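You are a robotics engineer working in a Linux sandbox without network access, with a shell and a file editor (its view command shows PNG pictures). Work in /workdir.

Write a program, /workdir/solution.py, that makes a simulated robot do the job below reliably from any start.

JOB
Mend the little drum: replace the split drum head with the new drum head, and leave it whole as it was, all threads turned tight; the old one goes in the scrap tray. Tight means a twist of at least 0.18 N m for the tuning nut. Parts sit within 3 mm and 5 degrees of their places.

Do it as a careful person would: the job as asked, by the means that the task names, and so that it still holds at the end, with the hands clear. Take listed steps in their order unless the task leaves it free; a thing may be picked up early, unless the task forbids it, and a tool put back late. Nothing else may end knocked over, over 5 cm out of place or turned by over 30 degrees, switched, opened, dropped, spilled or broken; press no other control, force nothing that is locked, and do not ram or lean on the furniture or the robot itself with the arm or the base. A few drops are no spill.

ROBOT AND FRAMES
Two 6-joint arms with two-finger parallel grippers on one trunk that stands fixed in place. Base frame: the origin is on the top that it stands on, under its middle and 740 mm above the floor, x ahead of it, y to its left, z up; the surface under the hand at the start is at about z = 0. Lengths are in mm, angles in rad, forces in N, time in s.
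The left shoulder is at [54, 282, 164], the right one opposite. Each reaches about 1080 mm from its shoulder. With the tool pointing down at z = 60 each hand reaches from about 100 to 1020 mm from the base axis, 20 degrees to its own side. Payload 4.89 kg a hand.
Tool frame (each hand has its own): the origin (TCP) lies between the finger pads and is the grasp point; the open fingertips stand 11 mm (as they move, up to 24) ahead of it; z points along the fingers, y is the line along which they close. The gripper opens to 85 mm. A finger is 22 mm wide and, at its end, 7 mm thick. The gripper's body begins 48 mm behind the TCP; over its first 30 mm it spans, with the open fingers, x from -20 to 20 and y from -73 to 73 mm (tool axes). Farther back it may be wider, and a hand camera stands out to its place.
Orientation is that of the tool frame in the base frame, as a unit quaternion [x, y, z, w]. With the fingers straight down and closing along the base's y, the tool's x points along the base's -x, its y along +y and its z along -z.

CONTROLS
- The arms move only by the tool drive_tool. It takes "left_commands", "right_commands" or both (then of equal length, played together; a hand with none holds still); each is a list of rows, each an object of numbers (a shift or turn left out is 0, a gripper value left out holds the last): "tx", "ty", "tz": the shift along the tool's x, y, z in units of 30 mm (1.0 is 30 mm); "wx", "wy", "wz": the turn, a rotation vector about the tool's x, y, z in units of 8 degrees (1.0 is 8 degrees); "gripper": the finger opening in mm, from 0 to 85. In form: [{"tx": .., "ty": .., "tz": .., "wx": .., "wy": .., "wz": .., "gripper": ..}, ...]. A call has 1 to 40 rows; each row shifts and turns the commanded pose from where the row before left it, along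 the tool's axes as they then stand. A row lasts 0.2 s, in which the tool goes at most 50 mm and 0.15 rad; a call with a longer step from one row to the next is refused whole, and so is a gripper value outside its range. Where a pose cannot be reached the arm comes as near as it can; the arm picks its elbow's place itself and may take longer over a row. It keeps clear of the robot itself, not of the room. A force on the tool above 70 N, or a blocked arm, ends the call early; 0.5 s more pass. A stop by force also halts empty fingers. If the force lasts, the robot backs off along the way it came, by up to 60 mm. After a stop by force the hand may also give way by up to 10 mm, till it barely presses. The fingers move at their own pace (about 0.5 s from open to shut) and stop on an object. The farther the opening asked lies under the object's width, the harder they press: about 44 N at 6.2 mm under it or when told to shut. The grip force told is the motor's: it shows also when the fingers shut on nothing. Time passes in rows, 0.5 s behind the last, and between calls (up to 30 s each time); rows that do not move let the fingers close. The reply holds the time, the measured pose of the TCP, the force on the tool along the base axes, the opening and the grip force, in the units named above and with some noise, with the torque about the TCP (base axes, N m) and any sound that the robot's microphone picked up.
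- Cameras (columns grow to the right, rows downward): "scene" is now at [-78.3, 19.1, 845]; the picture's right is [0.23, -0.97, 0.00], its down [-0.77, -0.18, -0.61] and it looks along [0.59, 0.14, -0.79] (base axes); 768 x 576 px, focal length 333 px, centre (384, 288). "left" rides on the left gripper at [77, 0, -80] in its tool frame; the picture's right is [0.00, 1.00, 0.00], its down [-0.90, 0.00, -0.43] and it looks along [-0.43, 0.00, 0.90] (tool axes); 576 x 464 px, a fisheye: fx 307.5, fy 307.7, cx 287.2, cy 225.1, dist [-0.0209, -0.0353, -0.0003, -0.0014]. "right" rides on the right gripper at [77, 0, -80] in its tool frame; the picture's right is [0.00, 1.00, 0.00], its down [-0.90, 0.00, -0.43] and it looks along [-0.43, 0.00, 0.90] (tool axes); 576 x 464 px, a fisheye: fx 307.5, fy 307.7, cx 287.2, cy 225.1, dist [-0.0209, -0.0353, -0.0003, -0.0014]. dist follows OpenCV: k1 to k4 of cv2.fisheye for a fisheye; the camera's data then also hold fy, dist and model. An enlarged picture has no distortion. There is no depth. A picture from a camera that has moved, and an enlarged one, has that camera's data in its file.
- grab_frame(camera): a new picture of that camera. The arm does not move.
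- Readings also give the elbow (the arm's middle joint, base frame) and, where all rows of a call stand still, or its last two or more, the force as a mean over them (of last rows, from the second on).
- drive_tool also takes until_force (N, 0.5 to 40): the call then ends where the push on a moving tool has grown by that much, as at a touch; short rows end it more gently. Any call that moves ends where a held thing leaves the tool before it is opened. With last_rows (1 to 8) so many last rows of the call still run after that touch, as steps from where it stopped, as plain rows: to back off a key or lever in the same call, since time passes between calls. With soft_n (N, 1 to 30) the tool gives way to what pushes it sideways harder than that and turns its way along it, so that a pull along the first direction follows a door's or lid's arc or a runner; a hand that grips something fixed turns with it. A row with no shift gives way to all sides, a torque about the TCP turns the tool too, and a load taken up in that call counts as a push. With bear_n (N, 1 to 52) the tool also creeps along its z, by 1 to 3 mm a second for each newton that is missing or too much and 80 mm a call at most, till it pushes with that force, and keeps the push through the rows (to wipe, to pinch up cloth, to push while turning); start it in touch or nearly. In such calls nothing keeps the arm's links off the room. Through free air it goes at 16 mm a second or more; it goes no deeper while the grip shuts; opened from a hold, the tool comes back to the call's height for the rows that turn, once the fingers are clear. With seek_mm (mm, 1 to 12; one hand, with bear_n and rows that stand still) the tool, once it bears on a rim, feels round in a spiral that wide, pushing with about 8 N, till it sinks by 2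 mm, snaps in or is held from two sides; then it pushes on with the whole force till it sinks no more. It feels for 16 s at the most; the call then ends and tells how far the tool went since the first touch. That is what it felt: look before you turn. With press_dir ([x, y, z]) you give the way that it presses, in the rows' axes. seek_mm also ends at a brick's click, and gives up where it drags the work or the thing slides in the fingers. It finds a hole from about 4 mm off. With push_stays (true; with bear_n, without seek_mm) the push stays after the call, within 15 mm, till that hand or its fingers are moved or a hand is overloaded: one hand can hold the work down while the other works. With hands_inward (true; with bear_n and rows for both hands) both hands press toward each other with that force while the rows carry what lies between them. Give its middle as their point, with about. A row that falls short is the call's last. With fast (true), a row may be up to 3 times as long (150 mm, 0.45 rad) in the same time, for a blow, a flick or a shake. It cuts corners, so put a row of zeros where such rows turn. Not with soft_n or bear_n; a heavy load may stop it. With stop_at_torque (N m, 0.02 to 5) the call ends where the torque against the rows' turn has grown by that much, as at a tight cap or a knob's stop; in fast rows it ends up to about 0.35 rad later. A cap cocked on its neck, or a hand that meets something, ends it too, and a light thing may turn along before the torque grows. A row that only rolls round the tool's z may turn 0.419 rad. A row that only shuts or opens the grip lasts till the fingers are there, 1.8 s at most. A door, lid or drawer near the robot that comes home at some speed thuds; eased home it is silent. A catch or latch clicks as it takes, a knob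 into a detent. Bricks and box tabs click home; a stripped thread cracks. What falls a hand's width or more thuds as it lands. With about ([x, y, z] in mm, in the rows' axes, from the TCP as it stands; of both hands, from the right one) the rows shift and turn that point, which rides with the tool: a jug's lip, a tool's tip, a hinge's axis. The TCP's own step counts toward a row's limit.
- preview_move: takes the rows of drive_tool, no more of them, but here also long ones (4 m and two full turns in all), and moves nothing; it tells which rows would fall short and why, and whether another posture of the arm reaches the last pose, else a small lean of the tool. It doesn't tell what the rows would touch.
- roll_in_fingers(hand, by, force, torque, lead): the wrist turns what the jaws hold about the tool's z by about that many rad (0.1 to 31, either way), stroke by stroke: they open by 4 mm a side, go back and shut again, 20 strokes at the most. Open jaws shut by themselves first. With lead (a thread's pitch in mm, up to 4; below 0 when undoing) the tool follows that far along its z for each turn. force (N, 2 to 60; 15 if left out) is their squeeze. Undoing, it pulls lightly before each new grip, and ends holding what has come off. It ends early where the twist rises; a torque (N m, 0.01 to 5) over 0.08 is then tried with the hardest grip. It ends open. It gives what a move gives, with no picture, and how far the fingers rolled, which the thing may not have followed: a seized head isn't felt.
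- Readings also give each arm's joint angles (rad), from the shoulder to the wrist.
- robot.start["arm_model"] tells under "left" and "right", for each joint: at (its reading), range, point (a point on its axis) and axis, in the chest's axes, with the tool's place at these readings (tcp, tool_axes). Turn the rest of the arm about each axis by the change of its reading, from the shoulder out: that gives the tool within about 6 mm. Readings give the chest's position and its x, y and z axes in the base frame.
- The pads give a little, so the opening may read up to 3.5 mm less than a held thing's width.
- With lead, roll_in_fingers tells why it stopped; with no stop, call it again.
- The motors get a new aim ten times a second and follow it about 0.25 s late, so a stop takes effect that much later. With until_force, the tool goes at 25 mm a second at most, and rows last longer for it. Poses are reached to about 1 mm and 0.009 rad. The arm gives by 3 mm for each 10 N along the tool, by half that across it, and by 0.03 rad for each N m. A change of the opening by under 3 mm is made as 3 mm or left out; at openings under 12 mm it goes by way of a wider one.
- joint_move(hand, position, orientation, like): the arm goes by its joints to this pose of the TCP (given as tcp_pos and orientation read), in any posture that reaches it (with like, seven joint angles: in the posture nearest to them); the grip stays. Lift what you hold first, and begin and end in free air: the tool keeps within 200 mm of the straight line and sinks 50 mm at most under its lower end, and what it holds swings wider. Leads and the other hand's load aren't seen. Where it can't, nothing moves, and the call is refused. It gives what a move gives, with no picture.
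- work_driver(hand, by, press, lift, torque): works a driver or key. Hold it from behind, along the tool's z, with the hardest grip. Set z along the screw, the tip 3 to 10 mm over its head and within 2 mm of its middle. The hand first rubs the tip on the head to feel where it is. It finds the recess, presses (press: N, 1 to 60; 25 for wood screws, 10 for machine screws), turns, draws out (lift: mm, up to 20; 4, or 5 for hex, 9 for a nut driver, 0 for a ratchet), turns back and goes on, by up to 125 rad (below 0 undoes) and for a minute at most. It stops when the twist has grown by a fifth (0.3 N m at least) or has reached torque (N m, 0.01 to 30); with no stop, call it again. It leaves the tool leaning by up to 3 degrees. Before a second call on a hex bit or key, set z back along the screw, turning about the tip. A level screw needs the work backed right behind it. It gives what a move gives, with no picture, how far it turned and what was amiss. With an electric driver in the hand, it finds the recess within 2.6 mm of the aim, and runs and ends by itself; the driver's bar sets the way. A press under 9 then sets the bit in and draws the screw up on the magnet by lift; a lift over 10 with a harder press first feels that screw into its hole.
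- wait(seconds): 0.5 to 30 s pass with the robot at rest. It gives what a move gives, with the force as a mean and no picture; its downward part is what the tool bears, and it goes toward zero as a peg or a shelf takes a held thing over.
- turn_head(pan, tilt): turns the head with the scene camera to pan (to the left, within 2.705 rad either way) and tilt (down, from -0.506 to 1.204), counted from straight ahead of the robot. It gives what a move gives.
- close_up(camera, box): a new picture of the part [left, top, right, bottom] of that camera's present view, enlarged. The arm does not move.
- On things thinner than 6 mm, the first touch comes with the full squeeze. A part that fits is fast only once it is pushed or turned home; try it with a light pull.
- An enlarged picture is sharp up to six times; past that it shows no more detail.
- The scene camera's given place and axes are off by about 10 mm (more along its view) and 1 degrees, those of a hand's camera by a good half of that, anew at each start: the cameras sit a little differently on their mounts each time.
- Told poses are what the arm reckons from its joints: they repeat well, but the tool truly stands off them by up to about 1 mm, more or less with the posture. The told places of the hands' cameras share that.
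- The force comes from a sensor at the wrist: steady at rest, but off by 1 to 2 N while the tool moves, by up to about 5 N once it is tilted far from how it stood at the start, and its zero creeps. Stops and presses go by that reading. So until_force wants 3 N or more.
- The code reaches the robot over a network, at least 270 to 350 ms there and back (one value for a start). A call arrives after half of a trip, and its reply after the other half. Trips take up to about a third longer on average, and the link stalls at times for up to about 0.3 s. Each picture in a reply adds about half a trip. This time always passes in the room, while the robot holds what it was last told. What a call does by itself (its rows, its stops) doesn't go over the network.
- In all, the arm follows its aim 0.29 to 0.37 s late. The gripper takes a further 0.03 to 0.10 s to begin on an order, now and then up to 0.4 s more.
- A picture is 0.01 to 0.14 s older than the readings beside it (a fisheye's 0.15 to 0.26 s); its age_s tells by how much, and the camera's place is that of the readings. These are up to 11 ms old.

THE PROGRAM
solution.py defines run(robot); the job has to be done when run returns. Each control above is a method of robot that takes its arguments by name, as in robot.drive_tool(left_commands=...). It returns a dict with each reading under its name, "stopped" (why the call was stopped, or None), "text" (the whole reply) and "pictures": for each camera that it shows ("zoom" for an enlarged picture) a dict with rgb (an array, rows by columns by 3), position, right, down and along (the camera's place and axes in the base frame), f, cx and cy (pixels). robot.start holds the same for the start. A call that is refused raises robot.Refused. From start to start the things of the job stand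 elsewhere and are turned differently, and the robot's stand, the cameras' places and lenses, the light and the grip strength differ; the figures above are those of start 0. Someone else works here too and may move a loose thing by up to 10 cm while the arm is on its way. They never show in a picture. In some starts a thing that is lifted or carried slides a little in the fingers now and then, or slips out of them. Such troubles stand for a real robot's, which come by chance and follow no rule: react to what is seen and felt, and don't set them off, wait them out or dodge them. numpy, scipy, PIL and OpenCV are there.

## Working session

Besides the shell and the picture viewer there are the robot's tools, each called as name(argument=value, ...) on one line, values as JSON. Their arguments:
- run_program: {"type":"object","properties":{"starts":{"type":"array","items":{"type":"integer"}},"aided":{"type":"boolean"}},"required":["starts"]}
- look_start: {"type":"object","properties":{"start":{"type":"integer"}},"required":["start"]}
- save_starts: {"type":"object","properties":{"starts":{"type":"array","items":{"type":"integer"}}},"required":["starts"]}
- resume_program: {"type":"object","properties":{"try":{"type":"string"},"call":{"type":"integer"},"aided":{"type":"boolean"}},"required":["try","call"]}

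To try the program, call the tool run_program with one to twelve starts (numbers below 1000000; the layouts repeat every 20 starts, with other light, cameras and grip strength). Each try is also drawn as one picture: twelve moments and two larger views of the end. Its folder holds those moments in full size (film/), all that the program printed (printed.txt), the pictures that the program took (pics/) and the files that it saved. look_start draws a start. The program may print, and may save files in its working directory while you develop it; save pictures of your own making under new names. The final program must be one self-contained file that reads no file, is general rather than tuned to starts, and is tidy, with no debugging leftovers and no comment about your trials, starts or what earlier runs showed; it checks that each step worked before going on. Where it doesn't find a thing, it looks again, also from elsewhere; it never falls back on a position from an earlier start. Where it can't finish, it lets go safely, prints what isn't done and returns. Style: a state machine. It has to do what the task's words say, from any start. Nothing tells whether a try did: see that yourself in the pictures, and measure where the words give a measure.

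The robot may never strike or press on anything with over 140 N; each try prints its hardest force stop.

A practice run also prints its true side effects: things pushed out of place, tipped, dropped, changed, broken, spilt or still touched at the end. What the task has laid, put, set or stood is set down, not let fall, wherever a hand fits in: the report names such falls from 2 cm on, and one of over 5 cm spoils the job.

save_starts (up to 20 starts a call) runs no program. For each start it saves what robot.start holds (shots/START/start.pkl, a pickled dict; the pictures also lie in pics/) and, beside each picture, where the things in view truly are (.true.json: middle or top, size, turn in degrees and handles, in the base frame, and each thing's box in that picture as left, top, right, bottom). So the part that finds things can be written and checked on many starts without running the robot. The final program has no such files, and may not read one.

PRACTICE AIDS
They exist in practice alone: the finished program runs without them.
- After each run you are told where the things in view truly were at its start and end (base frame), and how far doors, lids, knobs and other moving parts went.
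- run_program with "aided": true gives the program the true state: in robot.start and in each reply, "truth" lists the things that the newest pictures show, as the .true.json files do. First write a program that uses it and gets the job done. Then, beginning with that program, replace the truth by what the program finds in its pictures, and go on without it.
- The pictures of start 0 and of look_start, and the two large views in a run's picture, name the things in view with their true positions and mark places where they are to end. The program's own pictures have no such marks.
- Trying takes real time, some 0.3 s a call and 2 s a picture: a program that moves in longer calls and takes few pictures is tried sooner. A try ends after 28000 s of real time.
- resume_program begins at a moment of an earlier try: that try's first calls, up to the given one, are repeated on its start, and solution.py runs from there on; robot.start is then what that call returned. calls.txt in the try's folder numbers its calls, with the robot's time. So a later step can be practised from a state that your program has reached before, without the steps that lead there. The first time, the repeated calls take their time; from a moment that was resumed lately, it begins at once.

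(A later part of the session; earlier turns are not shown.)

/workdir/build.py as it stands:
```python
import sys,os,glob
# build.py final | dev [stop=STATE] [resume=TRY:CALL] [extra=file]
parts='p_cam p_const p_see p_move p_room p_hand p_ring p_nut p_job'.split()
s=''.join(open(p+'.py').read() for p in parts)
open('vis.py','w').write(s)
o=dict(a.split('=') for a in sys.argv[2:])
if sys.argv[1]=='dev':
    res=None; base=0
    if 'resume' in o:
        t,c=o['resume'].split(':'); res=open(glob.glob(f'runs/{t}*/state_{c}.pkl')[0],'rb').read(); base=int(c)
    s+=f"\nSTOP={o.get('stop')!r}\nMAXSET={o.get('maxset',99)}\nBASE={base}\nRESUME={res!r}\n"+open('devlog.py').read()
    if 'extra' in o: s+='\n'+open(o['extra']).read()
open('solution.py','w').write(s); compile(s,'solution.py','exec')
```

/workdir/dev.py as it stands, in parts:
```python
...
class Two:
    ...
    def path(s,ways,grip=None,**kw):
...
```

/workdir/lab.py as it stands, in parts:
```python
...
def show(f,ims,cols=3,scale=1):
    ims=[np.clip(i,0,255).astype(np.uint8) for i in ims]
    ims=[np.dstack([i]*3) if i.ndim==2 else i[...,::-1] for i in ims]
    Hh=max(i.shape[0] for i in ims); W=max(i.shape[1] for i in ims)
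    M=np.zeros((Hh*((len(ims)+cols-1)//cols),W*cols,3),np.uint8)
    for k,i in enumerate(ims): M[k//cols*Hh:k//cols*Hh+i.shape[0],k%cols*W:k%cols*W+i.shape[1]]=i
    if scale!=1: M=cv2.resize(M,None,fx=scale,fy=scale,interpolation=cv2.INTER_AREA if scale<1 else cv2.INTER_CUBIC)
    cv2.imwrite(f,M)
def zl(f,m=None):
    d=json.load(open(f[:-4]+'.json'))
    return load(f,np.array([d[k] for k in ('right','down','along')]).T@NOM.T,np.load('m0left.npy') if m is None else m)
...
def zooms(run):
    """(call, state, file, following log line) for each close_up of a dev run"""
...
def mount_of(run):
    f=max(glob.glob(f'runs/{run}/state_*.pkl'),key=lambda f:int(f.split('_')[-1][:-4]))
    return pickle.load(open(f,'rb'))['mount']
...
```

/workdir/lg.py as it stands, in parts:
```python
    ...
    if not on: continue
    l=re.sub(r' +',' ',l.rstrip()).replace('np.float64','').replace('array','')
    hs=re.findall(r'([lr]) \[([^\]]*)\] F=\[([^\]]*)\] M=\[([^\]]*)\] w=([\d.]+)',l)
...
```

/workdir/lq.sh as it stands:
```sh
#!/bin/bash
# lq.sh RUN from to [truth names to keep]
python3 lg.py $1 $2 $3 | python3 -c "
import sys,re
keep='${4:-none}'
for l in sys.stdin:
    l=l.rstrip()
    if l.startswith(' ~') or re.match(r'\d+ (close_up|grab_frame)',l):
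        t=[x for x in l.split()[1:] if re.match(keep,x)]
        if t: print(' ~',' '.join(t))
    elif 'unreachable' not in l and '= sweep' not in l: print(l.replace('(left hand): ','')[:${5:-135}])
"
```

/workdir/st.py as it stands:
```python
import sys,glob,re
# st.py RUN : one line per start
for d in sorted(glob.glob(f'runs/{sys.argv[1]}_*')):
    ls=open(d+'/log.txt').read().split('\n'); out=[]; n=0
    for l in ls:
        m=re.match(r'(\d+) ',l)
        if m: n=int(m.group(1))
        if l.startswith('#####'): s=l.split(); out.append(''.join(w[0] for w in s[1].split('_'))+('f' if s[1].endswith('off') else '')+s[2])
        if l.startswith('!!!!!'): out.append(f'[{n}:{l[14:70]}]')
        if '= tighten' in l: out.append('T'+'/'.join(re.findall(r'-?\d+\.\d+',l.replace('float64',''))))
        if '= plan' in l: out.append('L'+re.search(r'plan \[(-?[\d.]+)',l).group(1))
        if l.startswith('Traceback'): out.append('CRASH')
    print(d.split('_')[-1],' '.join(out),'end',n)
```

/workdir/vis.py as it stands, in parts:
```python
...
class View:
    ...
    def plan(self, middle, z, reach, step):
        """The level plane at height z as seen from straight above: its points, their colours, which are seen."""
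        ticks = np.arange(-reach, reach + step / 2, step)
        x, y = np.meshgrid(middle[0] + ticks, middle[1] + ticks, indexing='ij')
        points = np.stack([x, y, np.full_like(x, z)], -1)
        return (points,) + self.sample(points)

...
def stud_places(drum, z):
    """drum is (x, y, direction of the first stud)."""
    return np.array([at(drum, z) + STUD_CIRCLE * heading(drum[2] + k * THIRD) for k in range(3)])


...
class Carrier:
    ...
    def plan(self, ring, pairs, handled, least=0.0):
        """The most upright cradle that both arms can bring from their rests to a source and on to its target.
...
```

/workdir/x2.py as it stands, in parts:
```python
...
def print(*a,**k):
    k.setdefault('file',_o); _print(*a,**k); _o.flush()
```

```bash
cd /workdir && for r in 25 30; do echo == $r; python3 lg.py 026_start$r 0 2000 | grep -E "^#####|lower>|setback" | awk '/##### hoop_on/{f=1} /##### seat_hoop/{f=0} f' | cut -c1-130 | head -60; done; python3 st.py 026 | cut -c1-260
```

```text
== 25
##### hoop_on 329
381 lower>shift c 350.6 95.1 149.1 dz0.3 d191.7 sq 11 10 side 1 -1 up -1.0 0.0 Mo -0.04 Ms 0.20 -0.21 
383 lower>shift c 351.4 95.5 146.3 dz0.6 d191.9 sq 13 12 side 1 -1 up -1.2 -0.5 Mo -0.02 Ms 0.14 -0.20 
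384 lower>shift c 351.4 95.4 143.2 dz0.2 d191.7 sq 11 11 side 2 -2 up 0.0 0.2 Mo 0.04 Ms 0.11 -0.16 
385 lower>shift c 351.6 95.0 141.9 dz2.0 d191.9 sq 11 11 side 1 -2 up 4.6 1.8 Mo -0.04 Ms 0.22 -0.15 
386 lower>shift c 351.2 95.3 146.1 dz0.6 d191.4 sq 12 12 side 2 -1 up -1.3 -0.6 Mo 0.14 Ms 0.19 -0.13 
387 lower>shift c 350.6 97.2 146.1 dz0.2 d191.7 sq 10 11 side 1 -1 up -1.6 -0.7 Mo 0.08 Ms 0.21 -0.18 
389 lower>shift c 350.2 97.1 143.0 dz0.8 d191.6 sq 11 11 side 2 -1 up -1.8 -0.4 Mo 0.07 Ms 0.27 -0.25 
390 lower>shift c 350.3 97.1 142.2 dz0.0 d191.5 sq 15 14 side -2 -1 up 5.5 5.9 Mo 0.02 Ms 0.11 -0.23 
391 lower>shift c 349.9 97.2 145.6 dz0.4 d191.3 sq 13 12 side 1 -1 up -2.0 -0.2 Mo -0.03 Ms 0.14 -0.29 
392 lower>shift c 349.0 95.4 145.8 dz0.3 d191.7 sq 14 13 side 1 -1 up -2.0 -0.5 Mo 0.08 Ms 0.18 -0.22 
394 lower>shift c 348.7 95.2 143.1 dz0.9 d191.7 sq 11 10 side 2 -1 up -1.6 -0.6 Mo 0.06 Ms 0.18 -0.19 
395 lower>shift c 349.5 95.4 141.1 dz-0.9 d191.9 sq 14 13 side 1 -1 up -0.2 2.9 Mo 0.14 Ms 0.05 -0.18 
396 lower>shift c 348.9 95.2 146.0 dz-0.4 d191.5 sq 12 12 side 2 -1 up -2.0 -0.9 Mo 0.07 Ms 0.14 -0.26 
397 lower>shift c 349.8 93.5 146.3 dz0.3 d191.8 sq 12 11 side 1 -1 up -2.0 -0.4 Mo 0.01 Ms 0.07 -0.26 
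399 lower>shift c 350.1 93.8 143.1 dz-0.5 d191.6 sq 14 11 side -0 1 up 0.1 0.0 Mo -0.20 Ms 0.16 -0.19 
400 lower>shift c 350.2 93.6 145.6 dz-0.5 d191.6 sq 13 12 side 0 -2 up -1.5 -0.2 Mo -0.15 Ms 0.17 -0.24 
401 lower>shift c 351.6 93.2 145.8 dz-0.5 d191.7 sq 12 12 side 1 -1 up -1.5 -0.7 Mo 0.03 Ms 0.08 -0.22 
403 lower>shift c 352.2 93.7 143.5 dz0.6 d191.3 sq 13 12 side 1 -2 up -1.0 0.3 Mo -0.15 Ms 0.15 -0.21 
404 lower>shift c 352.2 93.4 141.6 dz1.9 d191.6 sq 15 14 side -2 -1 up 4.9 2.1 Mo -0.24 Ms 0.12 -0.16 
405 lower>shift c 352.0 93.8 145.6 dz1.1 d191.7 sq 13 12 side 1 -2 up -2.1 -0.2 Mo -0.01 Ms 0.13 -0.13 
406 lower>shift c 353.4 95.3 145.6 dz0.1 d191.6 sq 13 13 side 1 -1 up -1.9 -0.3 Mo -0.01 Ms 0.15 -0.16 
408 lower>shift c 352.9 94.9 143.2 dz0.4 d191.5 sq 11 11 side 1 -1 up -1.4 -1.0 Mo -0.02 Ms 0.22 -0.22 
409 lower>shift c 353.0 95.2 141.8 dz0.7 d191.7 sq 13 12 side 1 -2 up 1.2 3.2 Mo 0.00 Ms 0.14 -0.15 
410 lower>shift c 353.0 94.8 145.8 dz0.5 d191.7 sq 11 11 side 1 -0 up -1.4 -0.7 Mo 0.13 Ms 0.13 -0.13 
411 lower>shift c 352.2 96.4 145.8 dz0.3 d191.6 sq 13 12 side 1 -1 up -1.9 -0.1 Mo -0.01 Ms 0.18 -0.18 
413 lower>shift c 352.1 97.1 143.4 dz0.2 d191.7 sq 12 12 side 2 -2 up -1.2 -0.3 Mo -0.01 Ms 0.22 -0.19 
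414 lower>shift c 352.1 97.0 141.9 dz0.4 d191.9 sq 13 11 side 1 -2 up 3.9 3.2 Mo -0.00 Ms 0.15 -0.10 
415 lower>shift c 351.9 96.9 146.2 dz0.9 d191.6 sq 10 11 side 1 -2 up -1.9 -0.3 Mo -0.07 Ms 0.24 -0.18 
416 lower>shift c 348.5 92.2 146.1 dz0.4 d191.5 sq 12 12 side 1 -1 up -1.3 -0.5 Mo 0.09 Ms 0.11 -0.10 
418 lower>shift c 348.4 92.0 143.5 dz0.2 d191.4 sq 11 11 side 2 -1 up -1.2 -0.2 Mo 0.02 Ms 0.06 -0.07 
419 lower>shift c 348.4 92.3 141.6 dz-0.2 d191.5 sq 13 12 side 2 -2 up 2.0 3.7 Mo 0.07 Ms 0.21 -0.06 
420 lower>shift c 348.4 92.2 146.2 dz0.2 d191.8 sq 10 10 side 2 -1 up -1.4 -0.8 Mo 0.19 Ms 0.19 -0.20 
421 lower>shift c 351.9 91.3 146.2 dz0.0 d191.8 sq 11 11 side 1 -1 up -0.8 -1.4 Mo 0.08 Ms 0.15 -0.17 
423 lower>shift c 352.5 91.7 143.3 dz0.8 d191.6 sq 11 10 side 1 -1 up -1.7 -0.4 Mo 0.06 Ms 0.13 -0.18 
424 lower>shift c 353.1 91.9 141.8 dz0.3 d191.7 sq 14 13 side 0 -3 up 2.7 4.0 Mo 0.10 Ms 0.14 -0.21 
425 lower>shift c 352.8 91.5 145.6 dz0.1 d191.6 sq 11 10 side 1 -1 up -1.6 -0.4 Mo -0.03 Ms 0.12 -0.24 
426 lower>shift c 355.0 94.0 145.8 dz0.3 d191.3 sq 13 12 side 2 -2 up -1.2 -0.7 Mo 0.00 Ms 0.11 -0.28 
428 lower>shift c 355.2 94.9 143.2 dz0.5 d191.9 sq 11 10 side 1 -1 up -1.4 -0.3 Mo -0.04 Ms 0.19 -0.21 
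429 lower>shift c 355.0 94.8 141.6 dz0.3 d191.7 sq 13 13 side 0 -3 up 3.0 3.2 Mo -0.07 Ms 0.08 -0.25 
430 lower>shift c 355.0 94.8 145.6 dz-0.2 d191.9 sq 11 11 side 1 -1 up -2.4 -0.6 Mo 0.09 Ms 0.10 -0.20 
431 lower>shift c 354.1 98.4 145.7 dz0.2 d191.7 sq 11 11 side 1 -1 up -1.4 -1.0 Mo 0.08 Ms 0.14 -0.18 
433 lower>shift c 353.6 98.8 143.2 dz0.2 d191.7 sq 12 12 side 2 -1 up -1.1 -0.8 Mo 0.09 Ms 0.10 -0.21 
434 lower>shift c 353.9 98.4 141.6 dz0.1 d191.5 sq 12 12 side 1 -3 up 1.8 1.9 Mo 0.06 Ms 0.13 -0.24 
435 lower>shift c 353.5 98.6 145.9 dz0.5 d191.9 sq 12 11 side 1 -1 up -1.9 -0.4 Mo -0.01 Ms 0.14 -0.27 
436 lower>shift c 349.8 98.8 145.8 dz0.3 d191.6 sq 12 12 side 1 -1 up -1.6 -0.8 Mo 0.04 Ms 0.19 -0.15 
438 lower>shift c 349.8 99.1 143.8 dz0.2 d191.5 sq 12 11 side 2 -1 up -0.9 -0.3 Mo 0.05 Ms 0.16 -0.24 
439 lower>shift c 349.5 99.2 141.5 dz0.2 d191.8 sq 12 9 side 1 -1 up 2.6 2.0 Mo 0.06 Ms 0.09 -0.21 
440 lower>shift c 349.7 99.5 146.3 dz-0.2 d191.5 sq 12 12 side 1 -1 up -1.3 -0.2 Mo 0.02 Ms 0.08 -0.22 
441 lower>shift c 347.1 96.3 146.2 dz-0.3 d191.5 sq 12 12 side 0 -1 up -1.7 -0.4 Mo -0.02 Ms 0.15 -0.23 
443 lower>shift c 346.8 96.1 142.9 dz-0.5 d191.9 sq 12 12 side 2 -1 up -1.6 0.0 Mo 0.06 Ms 0.09 -0.22 
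444 lower>shift c 346.9 96.1 141.2 dz0.3 d191.6 sq 12 11 side 2 -3 up 1.6 2.8 Mo -0.01 Ms 0.19 -0.28 
445 lower>shift c 346.8 95.9 145.9 dz0.8 d191.8 sq 11 11 side 2 -1 up -1.6 -0.3 Mo 0.13 Ms 0.16 -0.15 
!!!!! setback the ring does not go down to its place
458 lower>shift c 349.6 -460.1 52.9 dz-0.7 d192.3 sq 11 11 side 1 -1 up 0.1 -1.2 Mo -0.01 Ms 0.17 -0.26 
460 lower>shift c 349.5 -460.2 49.8 dz-0.1 d192.1 sq 11 11 side 2 -2 up -0.6 -0.8 Mo -0.00 Ms 0.04 -0.16 
461 lower>shift c 349.3 -460.1 46.9 dz-0.2 d192.2 sq 11 10 side 2 -2 up -0.3 -1.1 Mo 0.06 Ms 0.04 -0.25 
462 lower>shift c 349.2 -460.2 43.7 dz-0.4 d192.2 sq 12 12 side 1 -2 up -0.3 -0.9 Mo -0.10 Ms 0.11 -0.27 
463 lower>shift c 349.4 -460.2 41.0 dz-0.3 d192.0 sq 11 10 side 2 -2 up -0.5 -0.7 Mo -0.00 Ms 0.05 -0.33 
464 lower>shift c 349.2 -460.1 37.8 dz0.1 d192.3 sq 10 10 side 1 -2 up -0.6 -0.9 Mo -0.05 Ms 0.20 -0.21 
== 30
##### hoop_on 277
329 lower>shift c 385.6 126.1 149.6 dz-0.1 d192.6 sq 13 13 side -0 -0 up 1.1 -2.2 Mo -0.24 Ms 0.02 -0.26 
331 lower>shift c 385.3 126.3 145.8 dz-0.7 d192.2 sq 14 13 side 0 0 up 1.1 -2.1 Mo -0.32 Ms 0.07 -0.43 
332 lower>shift c 385.1 126.8 142.6 dz0.0 d192.3 sq 14 13 side 0 1 up 0.5 -2.5 Mo -0.29 Ms 0.10 -0.25 
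333 lower>shift c 385.3 126.5 139.7 dz0.3 d192.4 sq 14 13 side 0 -1 up 0.5 -1.9 Mo -0.27 Ms 0.04 -0.24 
334 lower>shift c 385.4 126.5 136.6 dz-0.7 d192.4 sq 15 13 side 0 -1 up 0.2 -2.0 Mo -0.27 Ms 0.07 -0.38 
335 lower>shift c 385.3 126.8 133.6 dz-0.5 d192.4 sq 15 14 side 0 -0 up 0.8 -2.0 Mo -0.06 Ms 0.02 -0.28 
336 lower>shift c 385.1 126.4 138.7 dz-0.5 d192.2 sq 13 12 side 1 -0 up -0.2 -3.2 Mo -0.25 Ms 0.08 -0.38 
337 lower>shift c 384.5 128.1 139.6 dz-0.9 d192.3 sq 13 14 side 2 2 up -0.9 -3.3 Mo -0.12 Ms 0.06 -0.31 
339 lower>shift c 384.4 128.2 137.0 dz0.0 d192.4 sq 14 15 side -0 2 up 0.1 -1.8 Mo -0.15 Ms 0.06 -0.41 
340 lower>shift c 384.8 128.4 134.1 dz0.7 d192.5 sq 12 13 side 1 -1 up 0.7 -1.6 Mo -0.09 Ms 0.04 -0.30 
341 lower>shift c 384.4 128.2 131.2 dz0.3 d192.3 sq 11 14 side 1 0 up 0.7 -0.8 Mo -0.30 Ms 0.12 -0.18 
342 lower>shift c 384.4 128.4 128.5 dz0.0 d192.4 sq 13 16 side -1 1 up 2.3 -0.4 Mo -0.31 Ms 0.04 -0.28 
343 lower>shift c 383.9 128.2 133.6 dz0.0 d192.1 sq 14 13 side -0 -0 up 0.0 -2.0 Mo -0.04 Ms 0.08 -0.37 
344 lower>shift c 383.7 126.6 133.6 dz0.1 d192.3 sq 14 12 side 2 2 up -0.3 -3.0 Mo -0.14 Ms 0.12 -0.45 
346 lower>shift c 383.0 126.5 131.5 dz0.4 d192.3 sq 14 13 side 1 1 up -0.1 -1.8 Mo -0.30 Ms 0.04 -0.26 
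347 lower>shift c 383.0 126.6 133.9 dz0.0 d192.5 sq 14 12 side 2 1 up -0.6 -2.2 Mo -0.07 Ms 0.02 -0.34 
348 lower>shift c 383.2 125.8 134.0 dz0.0 d192.3 sq 17 11 side 0 1 up 0.9 -1.9 Mo -0.09 Ms 0.09 -0.30 
350 lower>shift c 384.2 124.3 131.8 dz-1.4 d192.3 sq 18 13 side 1 0 up 0.7 -1.2 Mo -0.13 Ms 0.13 -0.29 
351 lower>shift c 383.8 124.3 128.2 dz-1.1 d192.4 sq 14 11 side 0 0 up 1.3 -1.6 Mo -0.21 Ms 0.23 -0.37 
352 lower>shift c 384.1 124.2 126.1 dz0.7 d192.4 sq 15 13 side -1 -2 up 4.8 -0.8 Mo -0.25 Ms 0.14 -0.29 
start21 s1 L0.0 nof43 nof84 nof125 nof166 hof169 L0.0 oho210 L0.0 oho252 nho255 L0.42 sh299 ho302 L0.0 sh345 no348 no389 no432 t475 T0.0/4.01 T0.0/4.0 T0.0/4.01 T0.31/1.29 T0.31/0.93 T0.35/1.05 T0.56/0.54 T0.36/0.31 i573 end 580
start24 s1 L0.0 nof43 nof74 nof107 nof140 hof143 L0.0 oho190 L0.0 oho234 nho237 L0.0 sh278 ho281 L0.0 sh351 no354 no397 no440 t483 T0.0/4.01 T0.0/4.01 T0.0/4.01 T0.38/1.3 T0.42/1.1 T0.45/1.14 T0.31/0.07 T0.44/0.36 i576 end 583
start25 s1 L0.0 nof43 nof75 nof106 nof139 hof142 L0.0 [173:the ring does not go down to its place] hof200 L0.0 oho241 L0.0 oho282 nho285 L0.0 sh326 ho329 L0.0 [445:the ring does not go down to its place] ho475 L0.0 sh552 no555 no596 no637 t679 T0.0/4.01 T0.0/4
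start26 s1 L0.0 nof43 nof75 nof108 nof149 hof152 L0.0 [178:the ring does not go down to its place] hof201 L0.0 oho237 L0.0 oho280 nho283 L0.42 sh335 ho338 L0.0 sh393 no396 no439 no482 [494:the fingers closed on no nut] no497 t558 T0.0/4.01 T0.0/4.01 T0.0/4.01 
start28 s1 L0.0 nof43 nof76 nof108 nof141 hof144 L0.0 oho190 L0.0 oho233 nho236 L0.42 sh290 ho293 L0.0 sh363 no366 no408 no451 t494 T0.0/4.01 T0.0/4.01 T0.0/4.01 T0.35/1.25 T0.38/1.0 T0.3/0.97 T0.39/0.48 T0.39/0.29 i593 end 603
start29 s1 L0.0 nof43 nof76 nof109 nof150 hof153 L0.0 [182:the ring does not go down to its place] hof209 L0.0 [237:the ring does not go down to its place] hof259 L0.0 oho296 L0.0 oho339 nho342 L0.0 sh382 ho385 L0.0 sh433 no436 no480 no523 t566 T0.0/4.01 T0.0/
start30 s1 L0.0 nof43 nof76 nof109 nof142 hof145 L0.0 oho187 L0.0 oho228 nho231 L0.0 sh274 ho277 L0.0 sh356 no359 no400 no444 t486 T0.0/4.01 T0.0/4.02 T0.0/4.01 T0.33/1.21 T0.35/1.0 T0.33/1.01 T0.57/0.46 T0.4/0.27 i582 end 589
start32 s1 L0.0 nof43 nof84 [122:the left hand was stopped on its way: stopped in row 18 ] nof125 [146:the left hand has no way to where it is needed] nof149 [170:the left hand has no way to where it is needed] nof173 [194:the left hand has no way to where it 
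start33 s1 L0.0 nof43 nof76 nof109 nof149 hof152 L0.0 oho196 L0.0 oho236 nho239 L0.0 sh280 ho283 L0.0 sh351 no354 no395 no438 t481 T0.0/4.01 T0.0/4.02 T0.0/4.02 T0.31/1.24 T0.32/0.98 T0.31/0.97 T0.42/0.46 T0.37/0.27 i572 end 579
start36 s1 L0.0 nof43 nof84 nof124 nof165 hof168 L0.0 oho204 L0.0 oho245 nho248 L0.0 sh292 ho295 L0.0 sh334 no343 no383 no424 t467 T0.0/4.01 T0.0/4.01 T0.0/4.01 T0.31/1.24 T0.32/0.92 T0.31/0.96 T0.42/0.47 T0.32/0.2 i559 end 566
start38 s1 L0.0 nof43 nof76 nof109 nof150 hof153 L0.0 oho193 L0.0 [224:the ring does not go down to its place] oho250 L0.0 oho294 nho297 L0.42 sh360 ho363 L0.0 sh405 no408 no449 [459:the fingers closed on no nut] no462 no540 t581 T0.0/4.01 T0.0/4.01 T0.0/4.01 
start39 s1 L0.0 nof43 nof76 nof109 nof141 hof144 L0.0 oho182 L0.0 oho222 nho225 L0.42 sh273 ho276 L0.0 sh317 no323 no367 no410 t453 T0.0/4.02 T0.0/4.01 T0.0/4.01 T0.4/1.31 T0.37/1.06 T0.33/1.04 T0.46/0.54 T0.42/0.33 i553 end 560
```

```bash
cd /workdir && ./lq.sh 026_start25 326 383 'hoop|tuningn|drum' 150 | cut -c1-150 | grep -vE "tend>shift"; ./lq.sh 026_start25 474 556 'hoop|drum' 150 | grep -vE "tend>shift|convey"| cut -c1-130
```

```text
326 carry>rest c 360.0 -187.8 286.6 dz-143.7 d755.4 sq -0 -1 side -0 -0 up 0.0 0.3 Mo -0.03 Ms 0.05 -0.22
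##### seat_head 326
328 hover>travel l 387.9 95.5 299.8 0.00 F -0.1 0.3 -0.2 M -0.05 -0.04 0.00 w 85.1
 = locate [([350.64, 95.02, 95.86]), (0.5), '']
##### hoop_on 329
353 hover>travel l 300.2 -361.5 223.4 -1.11 F -0.4 0.3 0.0 M -0.03 -0.08 0.01 w 85.1
 = locate [([ 348.78, -460.28, 20.37]), (0.0), '']
356 hover>travel l 387.2 94.3 298.8 -0.00 F 0.0 -0.1 -0.2 M 0.02 -0.02 0.01 w 85.1
 = locate [([350.66, 95.17, 95.54]), (0.5), '']
358 carry>rest c 409.5 -114.8 360.4 dz0.2 d889.8 sq -0 -1 side 1 -1 up -0.2 1.1 Mo 0.01 Ms 0.01 -0.09
 = plan [0.0, [([ 348.78, -460.28, 150. , 1.57]), ([ 348.78, -460.28, 0. , 1.57])], [([ 348.78, -460.28, 150. , 1.57]), ([400. , 60. , 150. , 2.07]), 
361 carry>take c 348.1 -459.8 58.4 dz-2.7 d212.1 sq 0 0 side 0 -1 up 0.6 0.6 Mo -0.09 Ms -0.04 0.03
362 take>settle c 349.2 -460.2 60.5 dz-0.2 d209.1 sq 1 0 side 1 -0 up 0.2 1.0 Mo 0.02 Ms -0.11 0.03
363 carry>take c 348.9 -460.4 26.6 dz0.4 d209.0 sq -0 -0 side 0 -0 up 0.1 1.0 Mo -0.01 Ms 0.06 -0.07
 ~ drumhoo[363,-461,10]y-90t0
364 carry>take c 349.1 -460.5 26.9 dz0.3 d192.3 sq 7 7 side 0 -1 up 0.5 -0.5 Mo 0.05 Ms 0.07 -0.14
365 carry>take c 349.1 -460.4 26.9 dz0.1 d192.1 sq 11 10 side 1 -1 up 1.3 -0.6 Mo 0.04 Ms 0.13 -0.15
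 ~ drumhoo[363,-461,13]y-90t1
366 take>shift c 349.1 -460.2 30.2 dz-1.5 d192.5 sq 10 10 side 1 -1 up -1.0 -1.2 Mo 0.01 Ms 0.10 -0.20
 ~ drumhoo[362,-460,21]y-90t1
367 take>shift c 348.9 -460.1 38.0 dz-1.5 d192.0 sq 10 10 side 1 -1 up -1.3 -1.3 Mo 0.01 Ms 0.11 -0.26
 ~ drumhoo[363,-461,31]y-90t1 tuningn[519,579,14]y67t0
368 take>shift c 349.2 -460.2 47.4 dz-1.6 d192.1 sq 11 10 side 1 -1 up -1.1 -1.1 Mo -0.02 Ms 0.09 -0.25
 ~ drumhoo[362,-461,159]y-90t0
369 convey>shift c 348.6 -460.5 175.9 dz-1.1 d192.4 sq 13 13 side -0 -0 up -1.2 -1.2 Mo -0.09 Ms 0.15 -0.28
 ~ drumhoo[363,-460,160]y-90t0
 ~ drumhoo[376,-329,160]y-82t0
371 convey>shift c 362.0 -330.1 176.6 dz-0.4 d192.0 sq 12 12 side 1 -1 up -1.7 -1.0 Mo 0.03 Ms 0.11 -0.18
 ~ drumhoo[376,-328,160]y-82t0
 ~ drumhoo[388,-197,160]y-75t0 tuningn[339,639,14]y112t0
373 convey>shift c 374.6 -200.2 177.2 dz1.4 d192.1 sq 10 10 side 1 -2 up -2.1 0.1 Mo -0.08 Ms 0.21 -0.15
 ~ drumhoo[389,-196,160]y-75t0 tuningn[599,340,14]y67t0
 ~ drumhoo[401,-65,160]y-68t0
375 convey>shift c 388.0 -70.1 176.7 dz0.2 d191.9 sq 12 12 side 2 -2 up -1.8 -0.1 Mo -0.06 Ms 0.19 -0.17
 ~ drumhoo[413,67,160]y-61t1
377 convey>shift c 400.6 59.8 176.9 dz1.4 d192.0 sq 10 10 side 2 -2 up -1.7 0.1 Mo -0.14 Ms 0.21 -0.17
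 ~ drumhoo[413,67,161]y-61t1 tuningn[519,579,14]y67t0
 ~ drumhoo[364,102,160]y-61t1
379 convey>shift c 351.4 95.3 176.8 dz-0.8 d191.6 sq 12 13 side 2 -2 up -1.6 -1.0 Mo 0.05 Ms 0.18 -0.16
 ~ drumhoo[364,102,161]y-61t1
 ~ drumhoo[363,102,133]y-61t1
381 lower>shift c 350.6 95.1 149.1 dz0.3 d191.7 sq 11 10 side 1 -1 up -1.0 0.0 Mo -0.04 Ms 0.20 -0.21
 ~ drumhoo[364,102,132]y-61t1
 ~ drumhoo[364,102,130]y-61t1 tuningn[339,639,14]y112t0
383 lower>shift c 351.4 95.5 146.3 dz0.6 d191.9 sq 13 12 side 1 -1 up -1.2 -0.5 Mo -0.02 Ms 0.14 -0.20
 ~ drumhoo[364,102,127]y-61t1
474 let_go>leave l 348.2 -355.6 222.0 -1.57 F 0.3 0.4 -0.4 M -0.05 0.02 0.00 w 46.5
475 let_go>rest c 408.9 -115.1 359.9 dz-0.8 d889.3 sq -1 -1 side -0 -1 up -0.6 0.5 Mo -0.14 Ms 0.09 -0.09
##### hoop_on 475
499 hover>travel l 298.3 -360.7 218.5 -1.11 F 0.1 -0.3 0.0 M 0.03 0.02 0.01 w 85.1
 = locate [([ 348.65, -460.69, 20.1 ]), (-0.0), '']
502 hover>travel l 386.9 94.7 300.0 0.00 F -0.1 0.0 0.1 M -0.01 -0.02 0.01 w 85.1
 = locate [([350.46, 94.96, 95.69]), (0.5), '']
504 carry>rest c 409.8 -115.5 360.5 dz0.8 d890.8 sq -1 -1 side 0 -1 up 0.0 0.9 Mo -0.01 Ms 0.13 -0.09
 = plan [0.0, [([ 348.65, -460.69, 150. , 1.57]), ([ 348.65, -460.69, 0. , 1.57])], [([ 348.65, -460.69, 150. , 1.57]), ([400. , 6
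507 carry>take c 348.3 -458.2 58.0 dz-5.4 d209.3 sq 0 -1 side 0 0 up -0.2 0.5 Mo 0.14 Ms -0.05 -0.14
508 take>settle c 348.8 -461.1 60.9 dz0.4 d208.9 sq -0 -1 side 1 -0 up -0.3 1.1 Mo 0.11 Ms 0.02 -0.11
509 carry>take c 348.7 -460.1 26.5 dz-0.2 d209.4 sq 0 -1 side 0 -1 up 0.0 1.6 Mo -0.03 Ms -0.02 -0.10
510 take>settle c 349.0 -460.5 26.3 dz0.4 d208.3 sq -0 -1 side 0 -0 up 0.2 1.1 Mo 0.01 Ms 0.05 -0.07
511 take>settle c 348.5 -460.9 26.8 dz-0.6 d209.1 sq -0 -1 side 1 -0 up -0.1 1.0 Mo 0.02 Ms 0.05 -0.11
512 carry>take c 348.7 -461.1 26.6 dz-0.3 d192.1 sq 7 6 side 1 -1 up 0.8 -0.2 Mo 0.11 Ms 0.04 -0.10
513 carry>take c 349.0 -460.8 26.5 dz-0.3 d191.9 sq 12 13 side 1 -0 up 2.3 0.1 Mo 0.10 Ms 0.09 -0.17
 ~ drumhoo[363,-461,13]y-90t1
514 take>shift c 348.6 -460.8 30.0 dz-2.0 d191.9 sq 11 11 side 1 -1 up -1.3 -0.4 Mo 0.13 Ms 0.13 -0.23
 ~ drumhoo[363,-461,21]y-90t1
515 take>shift c 348.7 -460.5 37.6 dz-1.8 d192.3 sq 13 12 side 1 0 up -1.8 -1.4 Mo 0.13 Ms 0.08 -0.31
 ~ drumhoo[363,-461,31]y-90t1
516 take>shift c 348.7 -460.6 47.5 dz-2.2 d191.7 sq 13 13 side 1 -0 up -1.4 -0.5 Mo 0.07 Ms 0.06 -0.24
 ~ drumhoo[363,-461,158]y-90t1
 ~ drumhoo[363,-461,160]y-90t0
 ~ drumhoo[375,-329,160]y-82t0
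 ~ drumhoo[376,-329,160]y-83t0
 ~ drumhoo[388,-197,159]y-75t1
 ~ drumhoo[389,-197,161]y-75t0
 ~ drumhoo[401,-65,160]y-68t1
 ~ drumhoo[401,-65,160]y-68t0
 ~ drumhoo[413,66,160]y-61t1
 ~ drumhoo[413,67,161]y-61t1
 ~ drumhoo[364,102,160]y-61t1
 ~ drumhoo[363,102,132]y-61t1
529 lower>shift c 350.5 95.4 148.7 dz-0.7 d191.5 sq 11 11 side 0 -0 up -1.5 0.1 Mo 0.06 Ms 0.16 -0.15
 ~ drumhoo[364,102,132]y-61t1
 ~ drumhoo[364,102,129]y-61t1
531 lower>shift c 350.6 94.9 145.4 dz0.4 d191.7 sq 11 11 side 1 -0 up -1.3 0.2 Mo 0.08 Ms 0.12 -0.18
 ~ drumhoo[364,102,126]y-61t1
532 lower>shift c 351.0 94.8 142.8 dz0.2 d191.6 sq 12 11 side 1 -0 up -1.3 0.7 Mo 0.09 Ms 0.14 -0.20
 ~ drumhoo[364,101,125]y-61t1
533 lower>shift c 351.0 94.4 141.2 dz2.0 d192.1 sq 12 11 side 1 -2 up 4.2 2.0 Mo -0.00 Ms 0.26 -0.19
 ~ drumhoo[364,101,129]y-61t0
534 lower>shift c 350.7 94.2 145.6 dz0.2 d191.5 sq 10 10 side 1 -1 up -1.7 0.0 Mo 0.09 Ms 0.26 -0.11
 ~ drumhoo[363,103,129]y-61t0
535 lower>shift c 349.9 96.2 145.3 dz0.0 d191.8 sq 12 11 side 1 -1 up -2.1 0.1 Mo -0.04 Ms 0.22 -0.19
 ~ drumhoo[363,104,130]y-61t0
 ~ drumhoo[363,104,127]y-61t0
537 lower>shift c 349.9 97.1 142.9 dz0.1 d191.5 sq 12 11 side 1 -1 up -2.2 1.2 Mo 0.15 Ms 0.19 -0.24
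 ~ drumhoo[363,104,126]y-61t0
538 lower>shift c 350.2 97.0 142.1 dz-0.3 d191.6 sq 14 11 side -1 -0 up 4.3 6.1 Mo 0.10 Ms 0.13 -0.17
 ~ drumhoo[363,104,129]y-61t0
539 lower>shift c 350.4 96.9 145.3 dz0.0 d191.5 sq 12 11 side 0 -0 up -1.8 -0.3 Mo 0.05 Ms 0.10 -0.16
 ~ drumhoo[362,102,130]y-61t0
540 lower>shift c 349.0 95.3 145.7 dz0.3 d191.6 sq 11 11 side 1 0 up -1.3 -0.2 Mo 0.11 Ms 0.17 -0.20
 ~ drumhoo[361,102,129]y-61t0
 ~ drumhoo[361,102,126]y-61t0
542 lower>shift c 348.6 95.4 142.6 dz-0.1 d191.7 sq 12 12 side 1 -0 up -1.8 0.5 Mo 0.10 Ms 0.22 -0.23
 ~ drumhoo[362,102,124]y-61t1
543 lower>shift c 349.4 95.2 140.6 dz-1.1 d191.8 sq 12 11 side -0 1 up -0.1 1.9 Mo 0.22 Ms 0.12 -0.19
 ~ drumhoo[362,102,122]y-61t3
544 lower>shift c 349.6 95.4 137.8 dz-2.5 d191.9 sq 11 14 side 3 2 up -1.3 4.4 Mo 0.24 Ms 0.08 -0.23
 ~ drumhoo[362,102,118]y-61t4
545 lower>shift c 349.4 95.0 133.9 dz-0.8 d191.9 sq 10 14 side 2 1 up -0.1 0.9 Mo 0.13 Ms 0.09 -0.12
 ~ drumhoo[362,102,115]y-61t4
546 lower>shift c 349.4 95.0 131.2 dz-1.2 d191.6 sq 12 14 side 3 0 up -1.1 0.4 Mo 0.20 Ms 0.12 -0.23
 ~ drumhoo[362,102,112]y-61t4
547 lower>shift c 349.4 94.9 127.7 dz-1.0 d191.7 sq 11 14 side 2 -0 up -1.1 0.3 Mo 0.03 Ms 0.19 -0.23
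 ~ drumhoo[362,102,109]y-61t2
548 lower>shift c 349.0 94.8 125.3 dz-1.2 d191.8 sq 12 13 side 2 -0 up 0.0 1.0 Mo -0.06 Ms 0.11 -0.19
 ~ drumhoo[362,102,106]y-61t0
549 carry>release c 348.9 95.3 127.7 dz0.3 d197.3 sq -0 -1 side -0 1 up -0.3 0.8 Mo 0.11 Ms 0.00 -0.10
550 carry>release c 348.2 95.1 154.2 dz-0.7 d201.1 sq -0 -1 side 0 0 up -0.9 0.8 Mo 0.12 Ms 0.06 -0.08
551 carry>release c 348.2 95.5 177.2 dz0.5 d209.3 sq -0 -1 side -0 -0 up -0.2 0.6 Mo -0.08 Ms 0.03 -0.11
552 carry>rest c 359.4 -186.9 287.1 dz-145.0 d756.6 sq 0 -1 side 0 0 up -0.5 0.9 Mo 0.07 Ms -0.01 -0.14
##### seat_hoop 552
554 hover>travel l 387.0 95.0 319.4 0.00 F 0.4 0.0 0.2 M -0.02 0.05 0.00 w 85.1
 = locate [([350.48, 95.5 , 116.04]), 0.0, '']
 = see_hoop_on_drum [(0.04), {0: ([442.73, 145.66, 127. ]), 1: ([260.76, 150.04, 127. ]), 2: ([347.84, -9.47, 127. ])}, {}]
##### nuts_on 555
```

```bash
cd /workdir && ls runs/026_start25 runs/026_start25/pics | head -40; cat runs/026_start25/printed.txt; ls runs/026_start25/pics | wc -l; grep -n "" runs/026_start25/calls.txt | sed -n '1,5p'
```

```text
runs/026_start25:
calls.txt
film
film.png
log.txt
pics
printed.txt
solution.py
state_1.pkl
state_106.pkl
state_139.pkl
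state_142.pkl
state_200.pkl
state_241.pkl
state_282.pkl
state_285.pkl
state_326.pkl
state_329.pkl
state_43.pkl
state_475.pkl
state_552.pkl
state_555.pkl
state_596.pkl
state_637.pkl
state_679.pkl
state_75.pkl
state_771.pkl

runs/026_start25/pics:
000_left.json
000_left.png
000_right.json
000_right.png
000_scene.json
000_scene.png
001_left.json
001_left.png
003_scene.json
003_scene.png
006_zoom.json
Setback while taking the hoop off: the ring does not go down to its place.
Setback while putting the hoop back: the ring does not go down to its place.
The drum has its new head, its nuts are tight, and the split head is in the scrap tray.
102
1:1 0.2 s grab_frame
2:2 3.5 s drive_tool
3:3 3.8 s grab_frame
4:4 4.4 s preview_move
5:5 7.0 s drive_tool
```

```bash
cd /workdir && cat lab.py; grep -E "close_up|locate|see_hoop" runs/026_start25/log.txt | cut -c1-330 | sed -n '1,60p' | sed 's/np.float64//g; s/array//g' | cut -c1-260 | grep -E "locate|see_hoop|drumhoo|drum hoo" | head -40
```

```text
import json,glob,pickle,os
from vis import *
NOM=np.array([[0,1,0],[-0.9023,0,-0.4312],[-0.4312,0,0.9023]]).T
def load(f,carrier=None,mount=np.zeros(6)):
    d=json.load(open(f[:-4]+'.json')); d['rgb']=cv2.imread(f)[...,::-1]
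    if carrier is None:
        carrier=np.array([d[k] for k in ('right','down','along')]).T@NOM.T if d.get('model')=='fisheye' else np.eye(3)
    return View(d,carrier,mount)
def show(f,ims,cols=3,scale=1):
    ims=[np.clip(i,0,255).astype(np.uint8) for i in ims]
    ims=[np.dstack([i]*3) if i.ndim==2 else i[...,::-1] for i in ims]
    Hh=max(i.shape[0] for i in ims); W=max(i.shape[1] for i in ims)
    M=np.zeros((Hh*((len(ims)+cols-1)//cols),W*cols,3),np.uint8)
    for k,i in enumerate(ims): M[k//cols*Hh:k//cols*Hh+i.shape[0],k%cols*W:k%cols*W+i.shape[1]]=i
    if scale!=1: M=cv2.resize(M,None,fx=scale,fy=scale,interpolation=cv2.INTER_AREA if scale<1 else cv2.INTER_CUBIC)
    cv2.imwrite(f,M)
def zl(f,m=None):
    d=json.load(open(f[:-4]+'.json'))
    return load(f,np.array([d[k] for k in ('right','down','along')]).T@NOM.T,np.load('m0left.npy') if m is None else m)
import re
def zooms(run):
    """(call, state, file, following log line) for each close_up of a dev run"""
    fs=sorted(glob.glob(f'runs/{run}/pics/*_zoom.png'),key=lambda f:int(os.path.basename(f).split('_')[0])); out=[]; state=None
    ls=open(f'runs/{run}/log.txt').read().split('\n')
    for i,l in enumerate(ls):
        if l.startswith('#####'): state=l.split()[1]
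        m=re.match(r'(\d+) close_up',l)
        if m: out.append((int(m.group(1)),state,fs[len(out)],ls[i+1]))
    return out
def mount_of(run):
    f=max(glob.glob(f'runs/{run}/state_*.pkl'),key=lambda f:int(f.split('_')[-1][:-4]))
    return pickle.load(open(f,'rb'))['mount']
def mender(f):
    d=pickle.load(open(f,'rb')); m=Mender.__new__(Mender); m.__dict__.update(d['keep']); m.room=Room(); m.room.things=d['things']; m.room.open_by=d['open_by']; return m
def roommap(m,s=None):
    from layouts import truth
    r=m.room; x,y=np.meshgrid(np.arange(900,-100,-3.),np.arange(750,-650,-3.),indexing='ij'); P=np.stack([x,y,0*x],-1)
    g=r.gap(P); u=r.unknown_by(P)
    im=np.ascontiguousarray(np.dstack([np.clip(g*3,0,255)]*3)); im[g<0]=(0,120,255); im[u<0]=(255,80,80)
    for n,tt in (truth(s%20).items() if s is not None else ()):
        if n=='tuning nut' or 'centre' not in tt: continue
        c=tt['centre']; box=cv2.boxPoints(((c[0],c[1]),tt['size'][:2],tt['yaw']))
        px=np.stack([(750-box[:,1])/3,(900-box[:,0])/3],-1).astype(np.int32); cv2.polylines(im,[px],True,(0,200,0),1)
    return im
   = locate [([351.7 ,  93.23, 115.91]), 0.0, '']
   = see_hoop_on_drum [(-0.09), {0: ([442.66, 145.49, 127.  ]), 1: ([260.72, 145.87, 127.  ]), 2: ([351.26, -11.83, 127.  ])}, {0: ([442.66, 145.49, 127.  ]), 1: ([260.72, 145.87, 127.  ]), 2: ([351.26, -11.83, 127.  ])}]
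   = locate [([352.24,  93.63, 116.14]), 0.0, '']
   = see_hoop_on_drum [(0.14), {0: ([443.57, 145.43, 127.  ]), 1: ([261.46, 146.77, 127.  ]), 2: ([351.31, -11.57, 127.  ])}, {1: ([261.46, 146.77, 127.  ]), 2: ([351.31, -11.57, 127.  ])}]
   = locate [([352.2 ,  94.52, 115.87]), 0.0, '']
   = see_hoop_on_drum [(-0.13), {0: ([443.89, 145.68, 127.  ]), 1: ([261.89, 148.09, 127.  ]), 2: ([350.55, -10.48, 127.  ])}, {2: ([350.55, -10.48, 127.  ])}]
   = locate [([351.37,  94.21, 115.61]), 0.0, '']
   = see_hoop_on_drum [(-0.39), {0: ([443.08, 145.34, 127.  ]), 1: ([261.09, 147.84, 127.  ]), 2: ([349.62, -10.77, 127.  ])}, {}]
   = locate [([351.31,  94.41, 115.93]), 0.0, '']
   = see_hoop_on_drum [(-0.07), {0: ([443.05, 145.49, 127.  ]), 1: ([261.06, 148.08, 127.  ]), 2: ([349.63, -10.57, 127.  ])}, {}]
   = locate [([351.43,  94.59, 115.97]), 0.0, '']
   = see_hoop_on_drum [(-0.03), {0: ([443.64, 144.8 , 127.  ]), 1: ([261.7 , 149.14, 127.  ]), 2: ([348.67, -10.37, 127.  ])}, {}]
   = locate [([351.31,  94.94,  95.79]), (0.51), '']
   = locate [([375.27, 399.02,  37.89]), 0.0, '']
   = locate [([350.86,  94.46,  99.44]), (0.5), '']
   = locate [([350.64,  95.02,  95.86]), (0.5), '']
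   = locate [([ 348.78, -460.28,   20.37]), (0.0), '']
   = locate [([350.66,  95.17,  95.54]), (0.5), '']
   = locate [([ 348.65, -460.69,   20.1 ]), (-0.0), '']
   = locate [([350.46,  94.96,  95.69]), (0.5), '']
   = locate [([350.48,  95.5 , 116.04]), 0.0, '']
   = see_hoop_on_drum [(0.04), {0: ([442.73, 145.66, 127.  ]), 1: ([260.76, 150.04, 127.  ]), 2: ([347.84,  -9.47, 127.  ])}, {}]
   = locate [([350.55,  96.06, 115.71]), 0.0, '']
   = see_hoop_on_drum [(-0.29), {0: ([442.68, 146.43, 127.  ]), 1: ([260.81, 150.58, 127.  ]), 2: ([347.86,  -8.9 , 127.  ])}, {}]
   = locate [([351.18,  96.05, 115.77]), 0.0, '']
   = see_hoop_on_drum [(-0.23), {0: ([443.72, 145.76, 127.  ]), 1: ([261.29, 150.32, 127.  ]), 2: ([348.82,  -8.92, 127.  ])}, {0: ([443.72, 145.76, 127.  ])}]
   = locate [([350.23,  97.4 , 115.65]), 0.0, '']
   = see_hoop_on_drum [(-0.35), {0: ([443.57, 146.07, 127.  ]), 1: ([261.46, 151.69, 127.  ]), 2: ([346.76,  -7.55, 127.  ])}, {0: ([443.57, 146.07, 127.  ]), 1: ([261.46, 151.69, 127.  ])}]
   = locate [([349.22,  96.7 , 116.02]), 0.0, '']
```

```bash
cd /workdir && python3 build.py final && cat > t10.py <<'E'
from lab import *
run='026_start25'; m=mount_of(run)
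Z=zooms(run)
for z in Z: print(z[0],z[1],os.path.basename(z[2]),z[3][:90].replace('array',''))
E
python3 t10.py | sed -n '5,24p'
```

```text
46 nuts_off 054_zoom.png    = locate [([351.7 ,  93.23, 115.91]), 0.0, '']
78 nuts_off 098_zoom.png    = locate [([352.24,  93.63, 116.14]), 0.0, '']
109 nuts_off 137_zoom.png    = locate [([352.2 ,  94.52, 115.87]), 0.0, '']
142 nuts_off 176_zoom.png    = locate [([351.37,  94.21, 115.61]), 0.0, '']
145 hoop_off 179_zoom.png    = locate [([351.31,  94.41, 115.93]), 0.0, '']
203 hoop_off 241_zoom.png    = locate [([351.43,  94.59, 115.97]), 0.0, '']
244 old_head_out 284_zoom.png    = see_tray False
247 old_head_out 288_zoom.png    = locate [([351.31,  94.94,  95.79]), np.float64(0.51), '']
285 old_head_out 328_zoom.png    = see_tray True
288 new_head_on 331_zoom.png    = locate [([375.27, 399.02,  37.89]), 0.0, '']
291 new_head_on 334_zoom.png    = locate [([350.86,  94.46,  99.44]), np.float64(0.5), '']
329 seat_head 374_zoom.png    = locate [([350.64,  95.02,  95.86]), np.float64(0.5), '']
354 hoop_on 399_zoom.png    = locate [([ 348.78, -460.28,   20.37]), np.float64(0.0), '']
357 hoop_on 402_zoom.png    = locate [([350.66,  95.17,  95.54]), np.float64(0.5), '']
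500 hoop_on 549_zoom.png    = locate [([ 348.65, -460.69,   20.1 ]), np.float64(-0.0), '']
503 hoop_on 553_zoom.png    = locate [([350.46,  94.96,  95.69]), np.float64(0.5), '']
555 seat_hoop 606_zoom.png    = locate [([350.48,  95.5 , 116.04]), 0.0, '']
558 nuts_on 609_zoom.png 560 t=918.0 look>hover>travel n=4 l [609.  340.  109.3   0. ] F=[0.6, 0.4, -0.2] M=[-0.06,
561 nuts_on 612_zoom.png    = find_loose_nut [([599.83, 340.12,   0.  ]), ([0., 0., 1.])]
568 nuts_on 620_zoom.png    = locate [([350.55,  96.06, 115.71]), 0.0, '']
```

```bash
cd /workdir && cat > t10.py <<'E'
from lab import *
run='026_start25'; m=mount_of(run)
ims=[]
P=f'runs/{run}/pics/'
for f,mid,ang,z in (('179',(351.31,94.41),0.508,116),('402',(350.66,95.17),0.5,116),('399',(348.78,-460.28),0.0,3),('606',(350.48,95.5),0.498,99)):
    v=zl(P+f+'_zoom.png',m); print(v.rgb.shape, v.place)
    for s in stud_places((*mid,ang),z):
        pts,c,_=v.plan(s,z,15,0.12); c=np.ascontiguousarray(c[::-1,::-1]); cv2.circle(c,(125,125),25,(255,0,0),1); ims.append(c)
show('v/a.png',ims,cols=6)
E
python3 t10.py
```

```text
(576, 576, 3) [316.30175053  96.8714599  405.58794046]
(576, 576, 3) [314.82292801  97.07263028 385.17307842]
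(576, 576, 3) [ 269.55569642 -295.34781266  309.48217513]
(576, 576, 3) [314.20383085  96.85688766 405.89183637]
```

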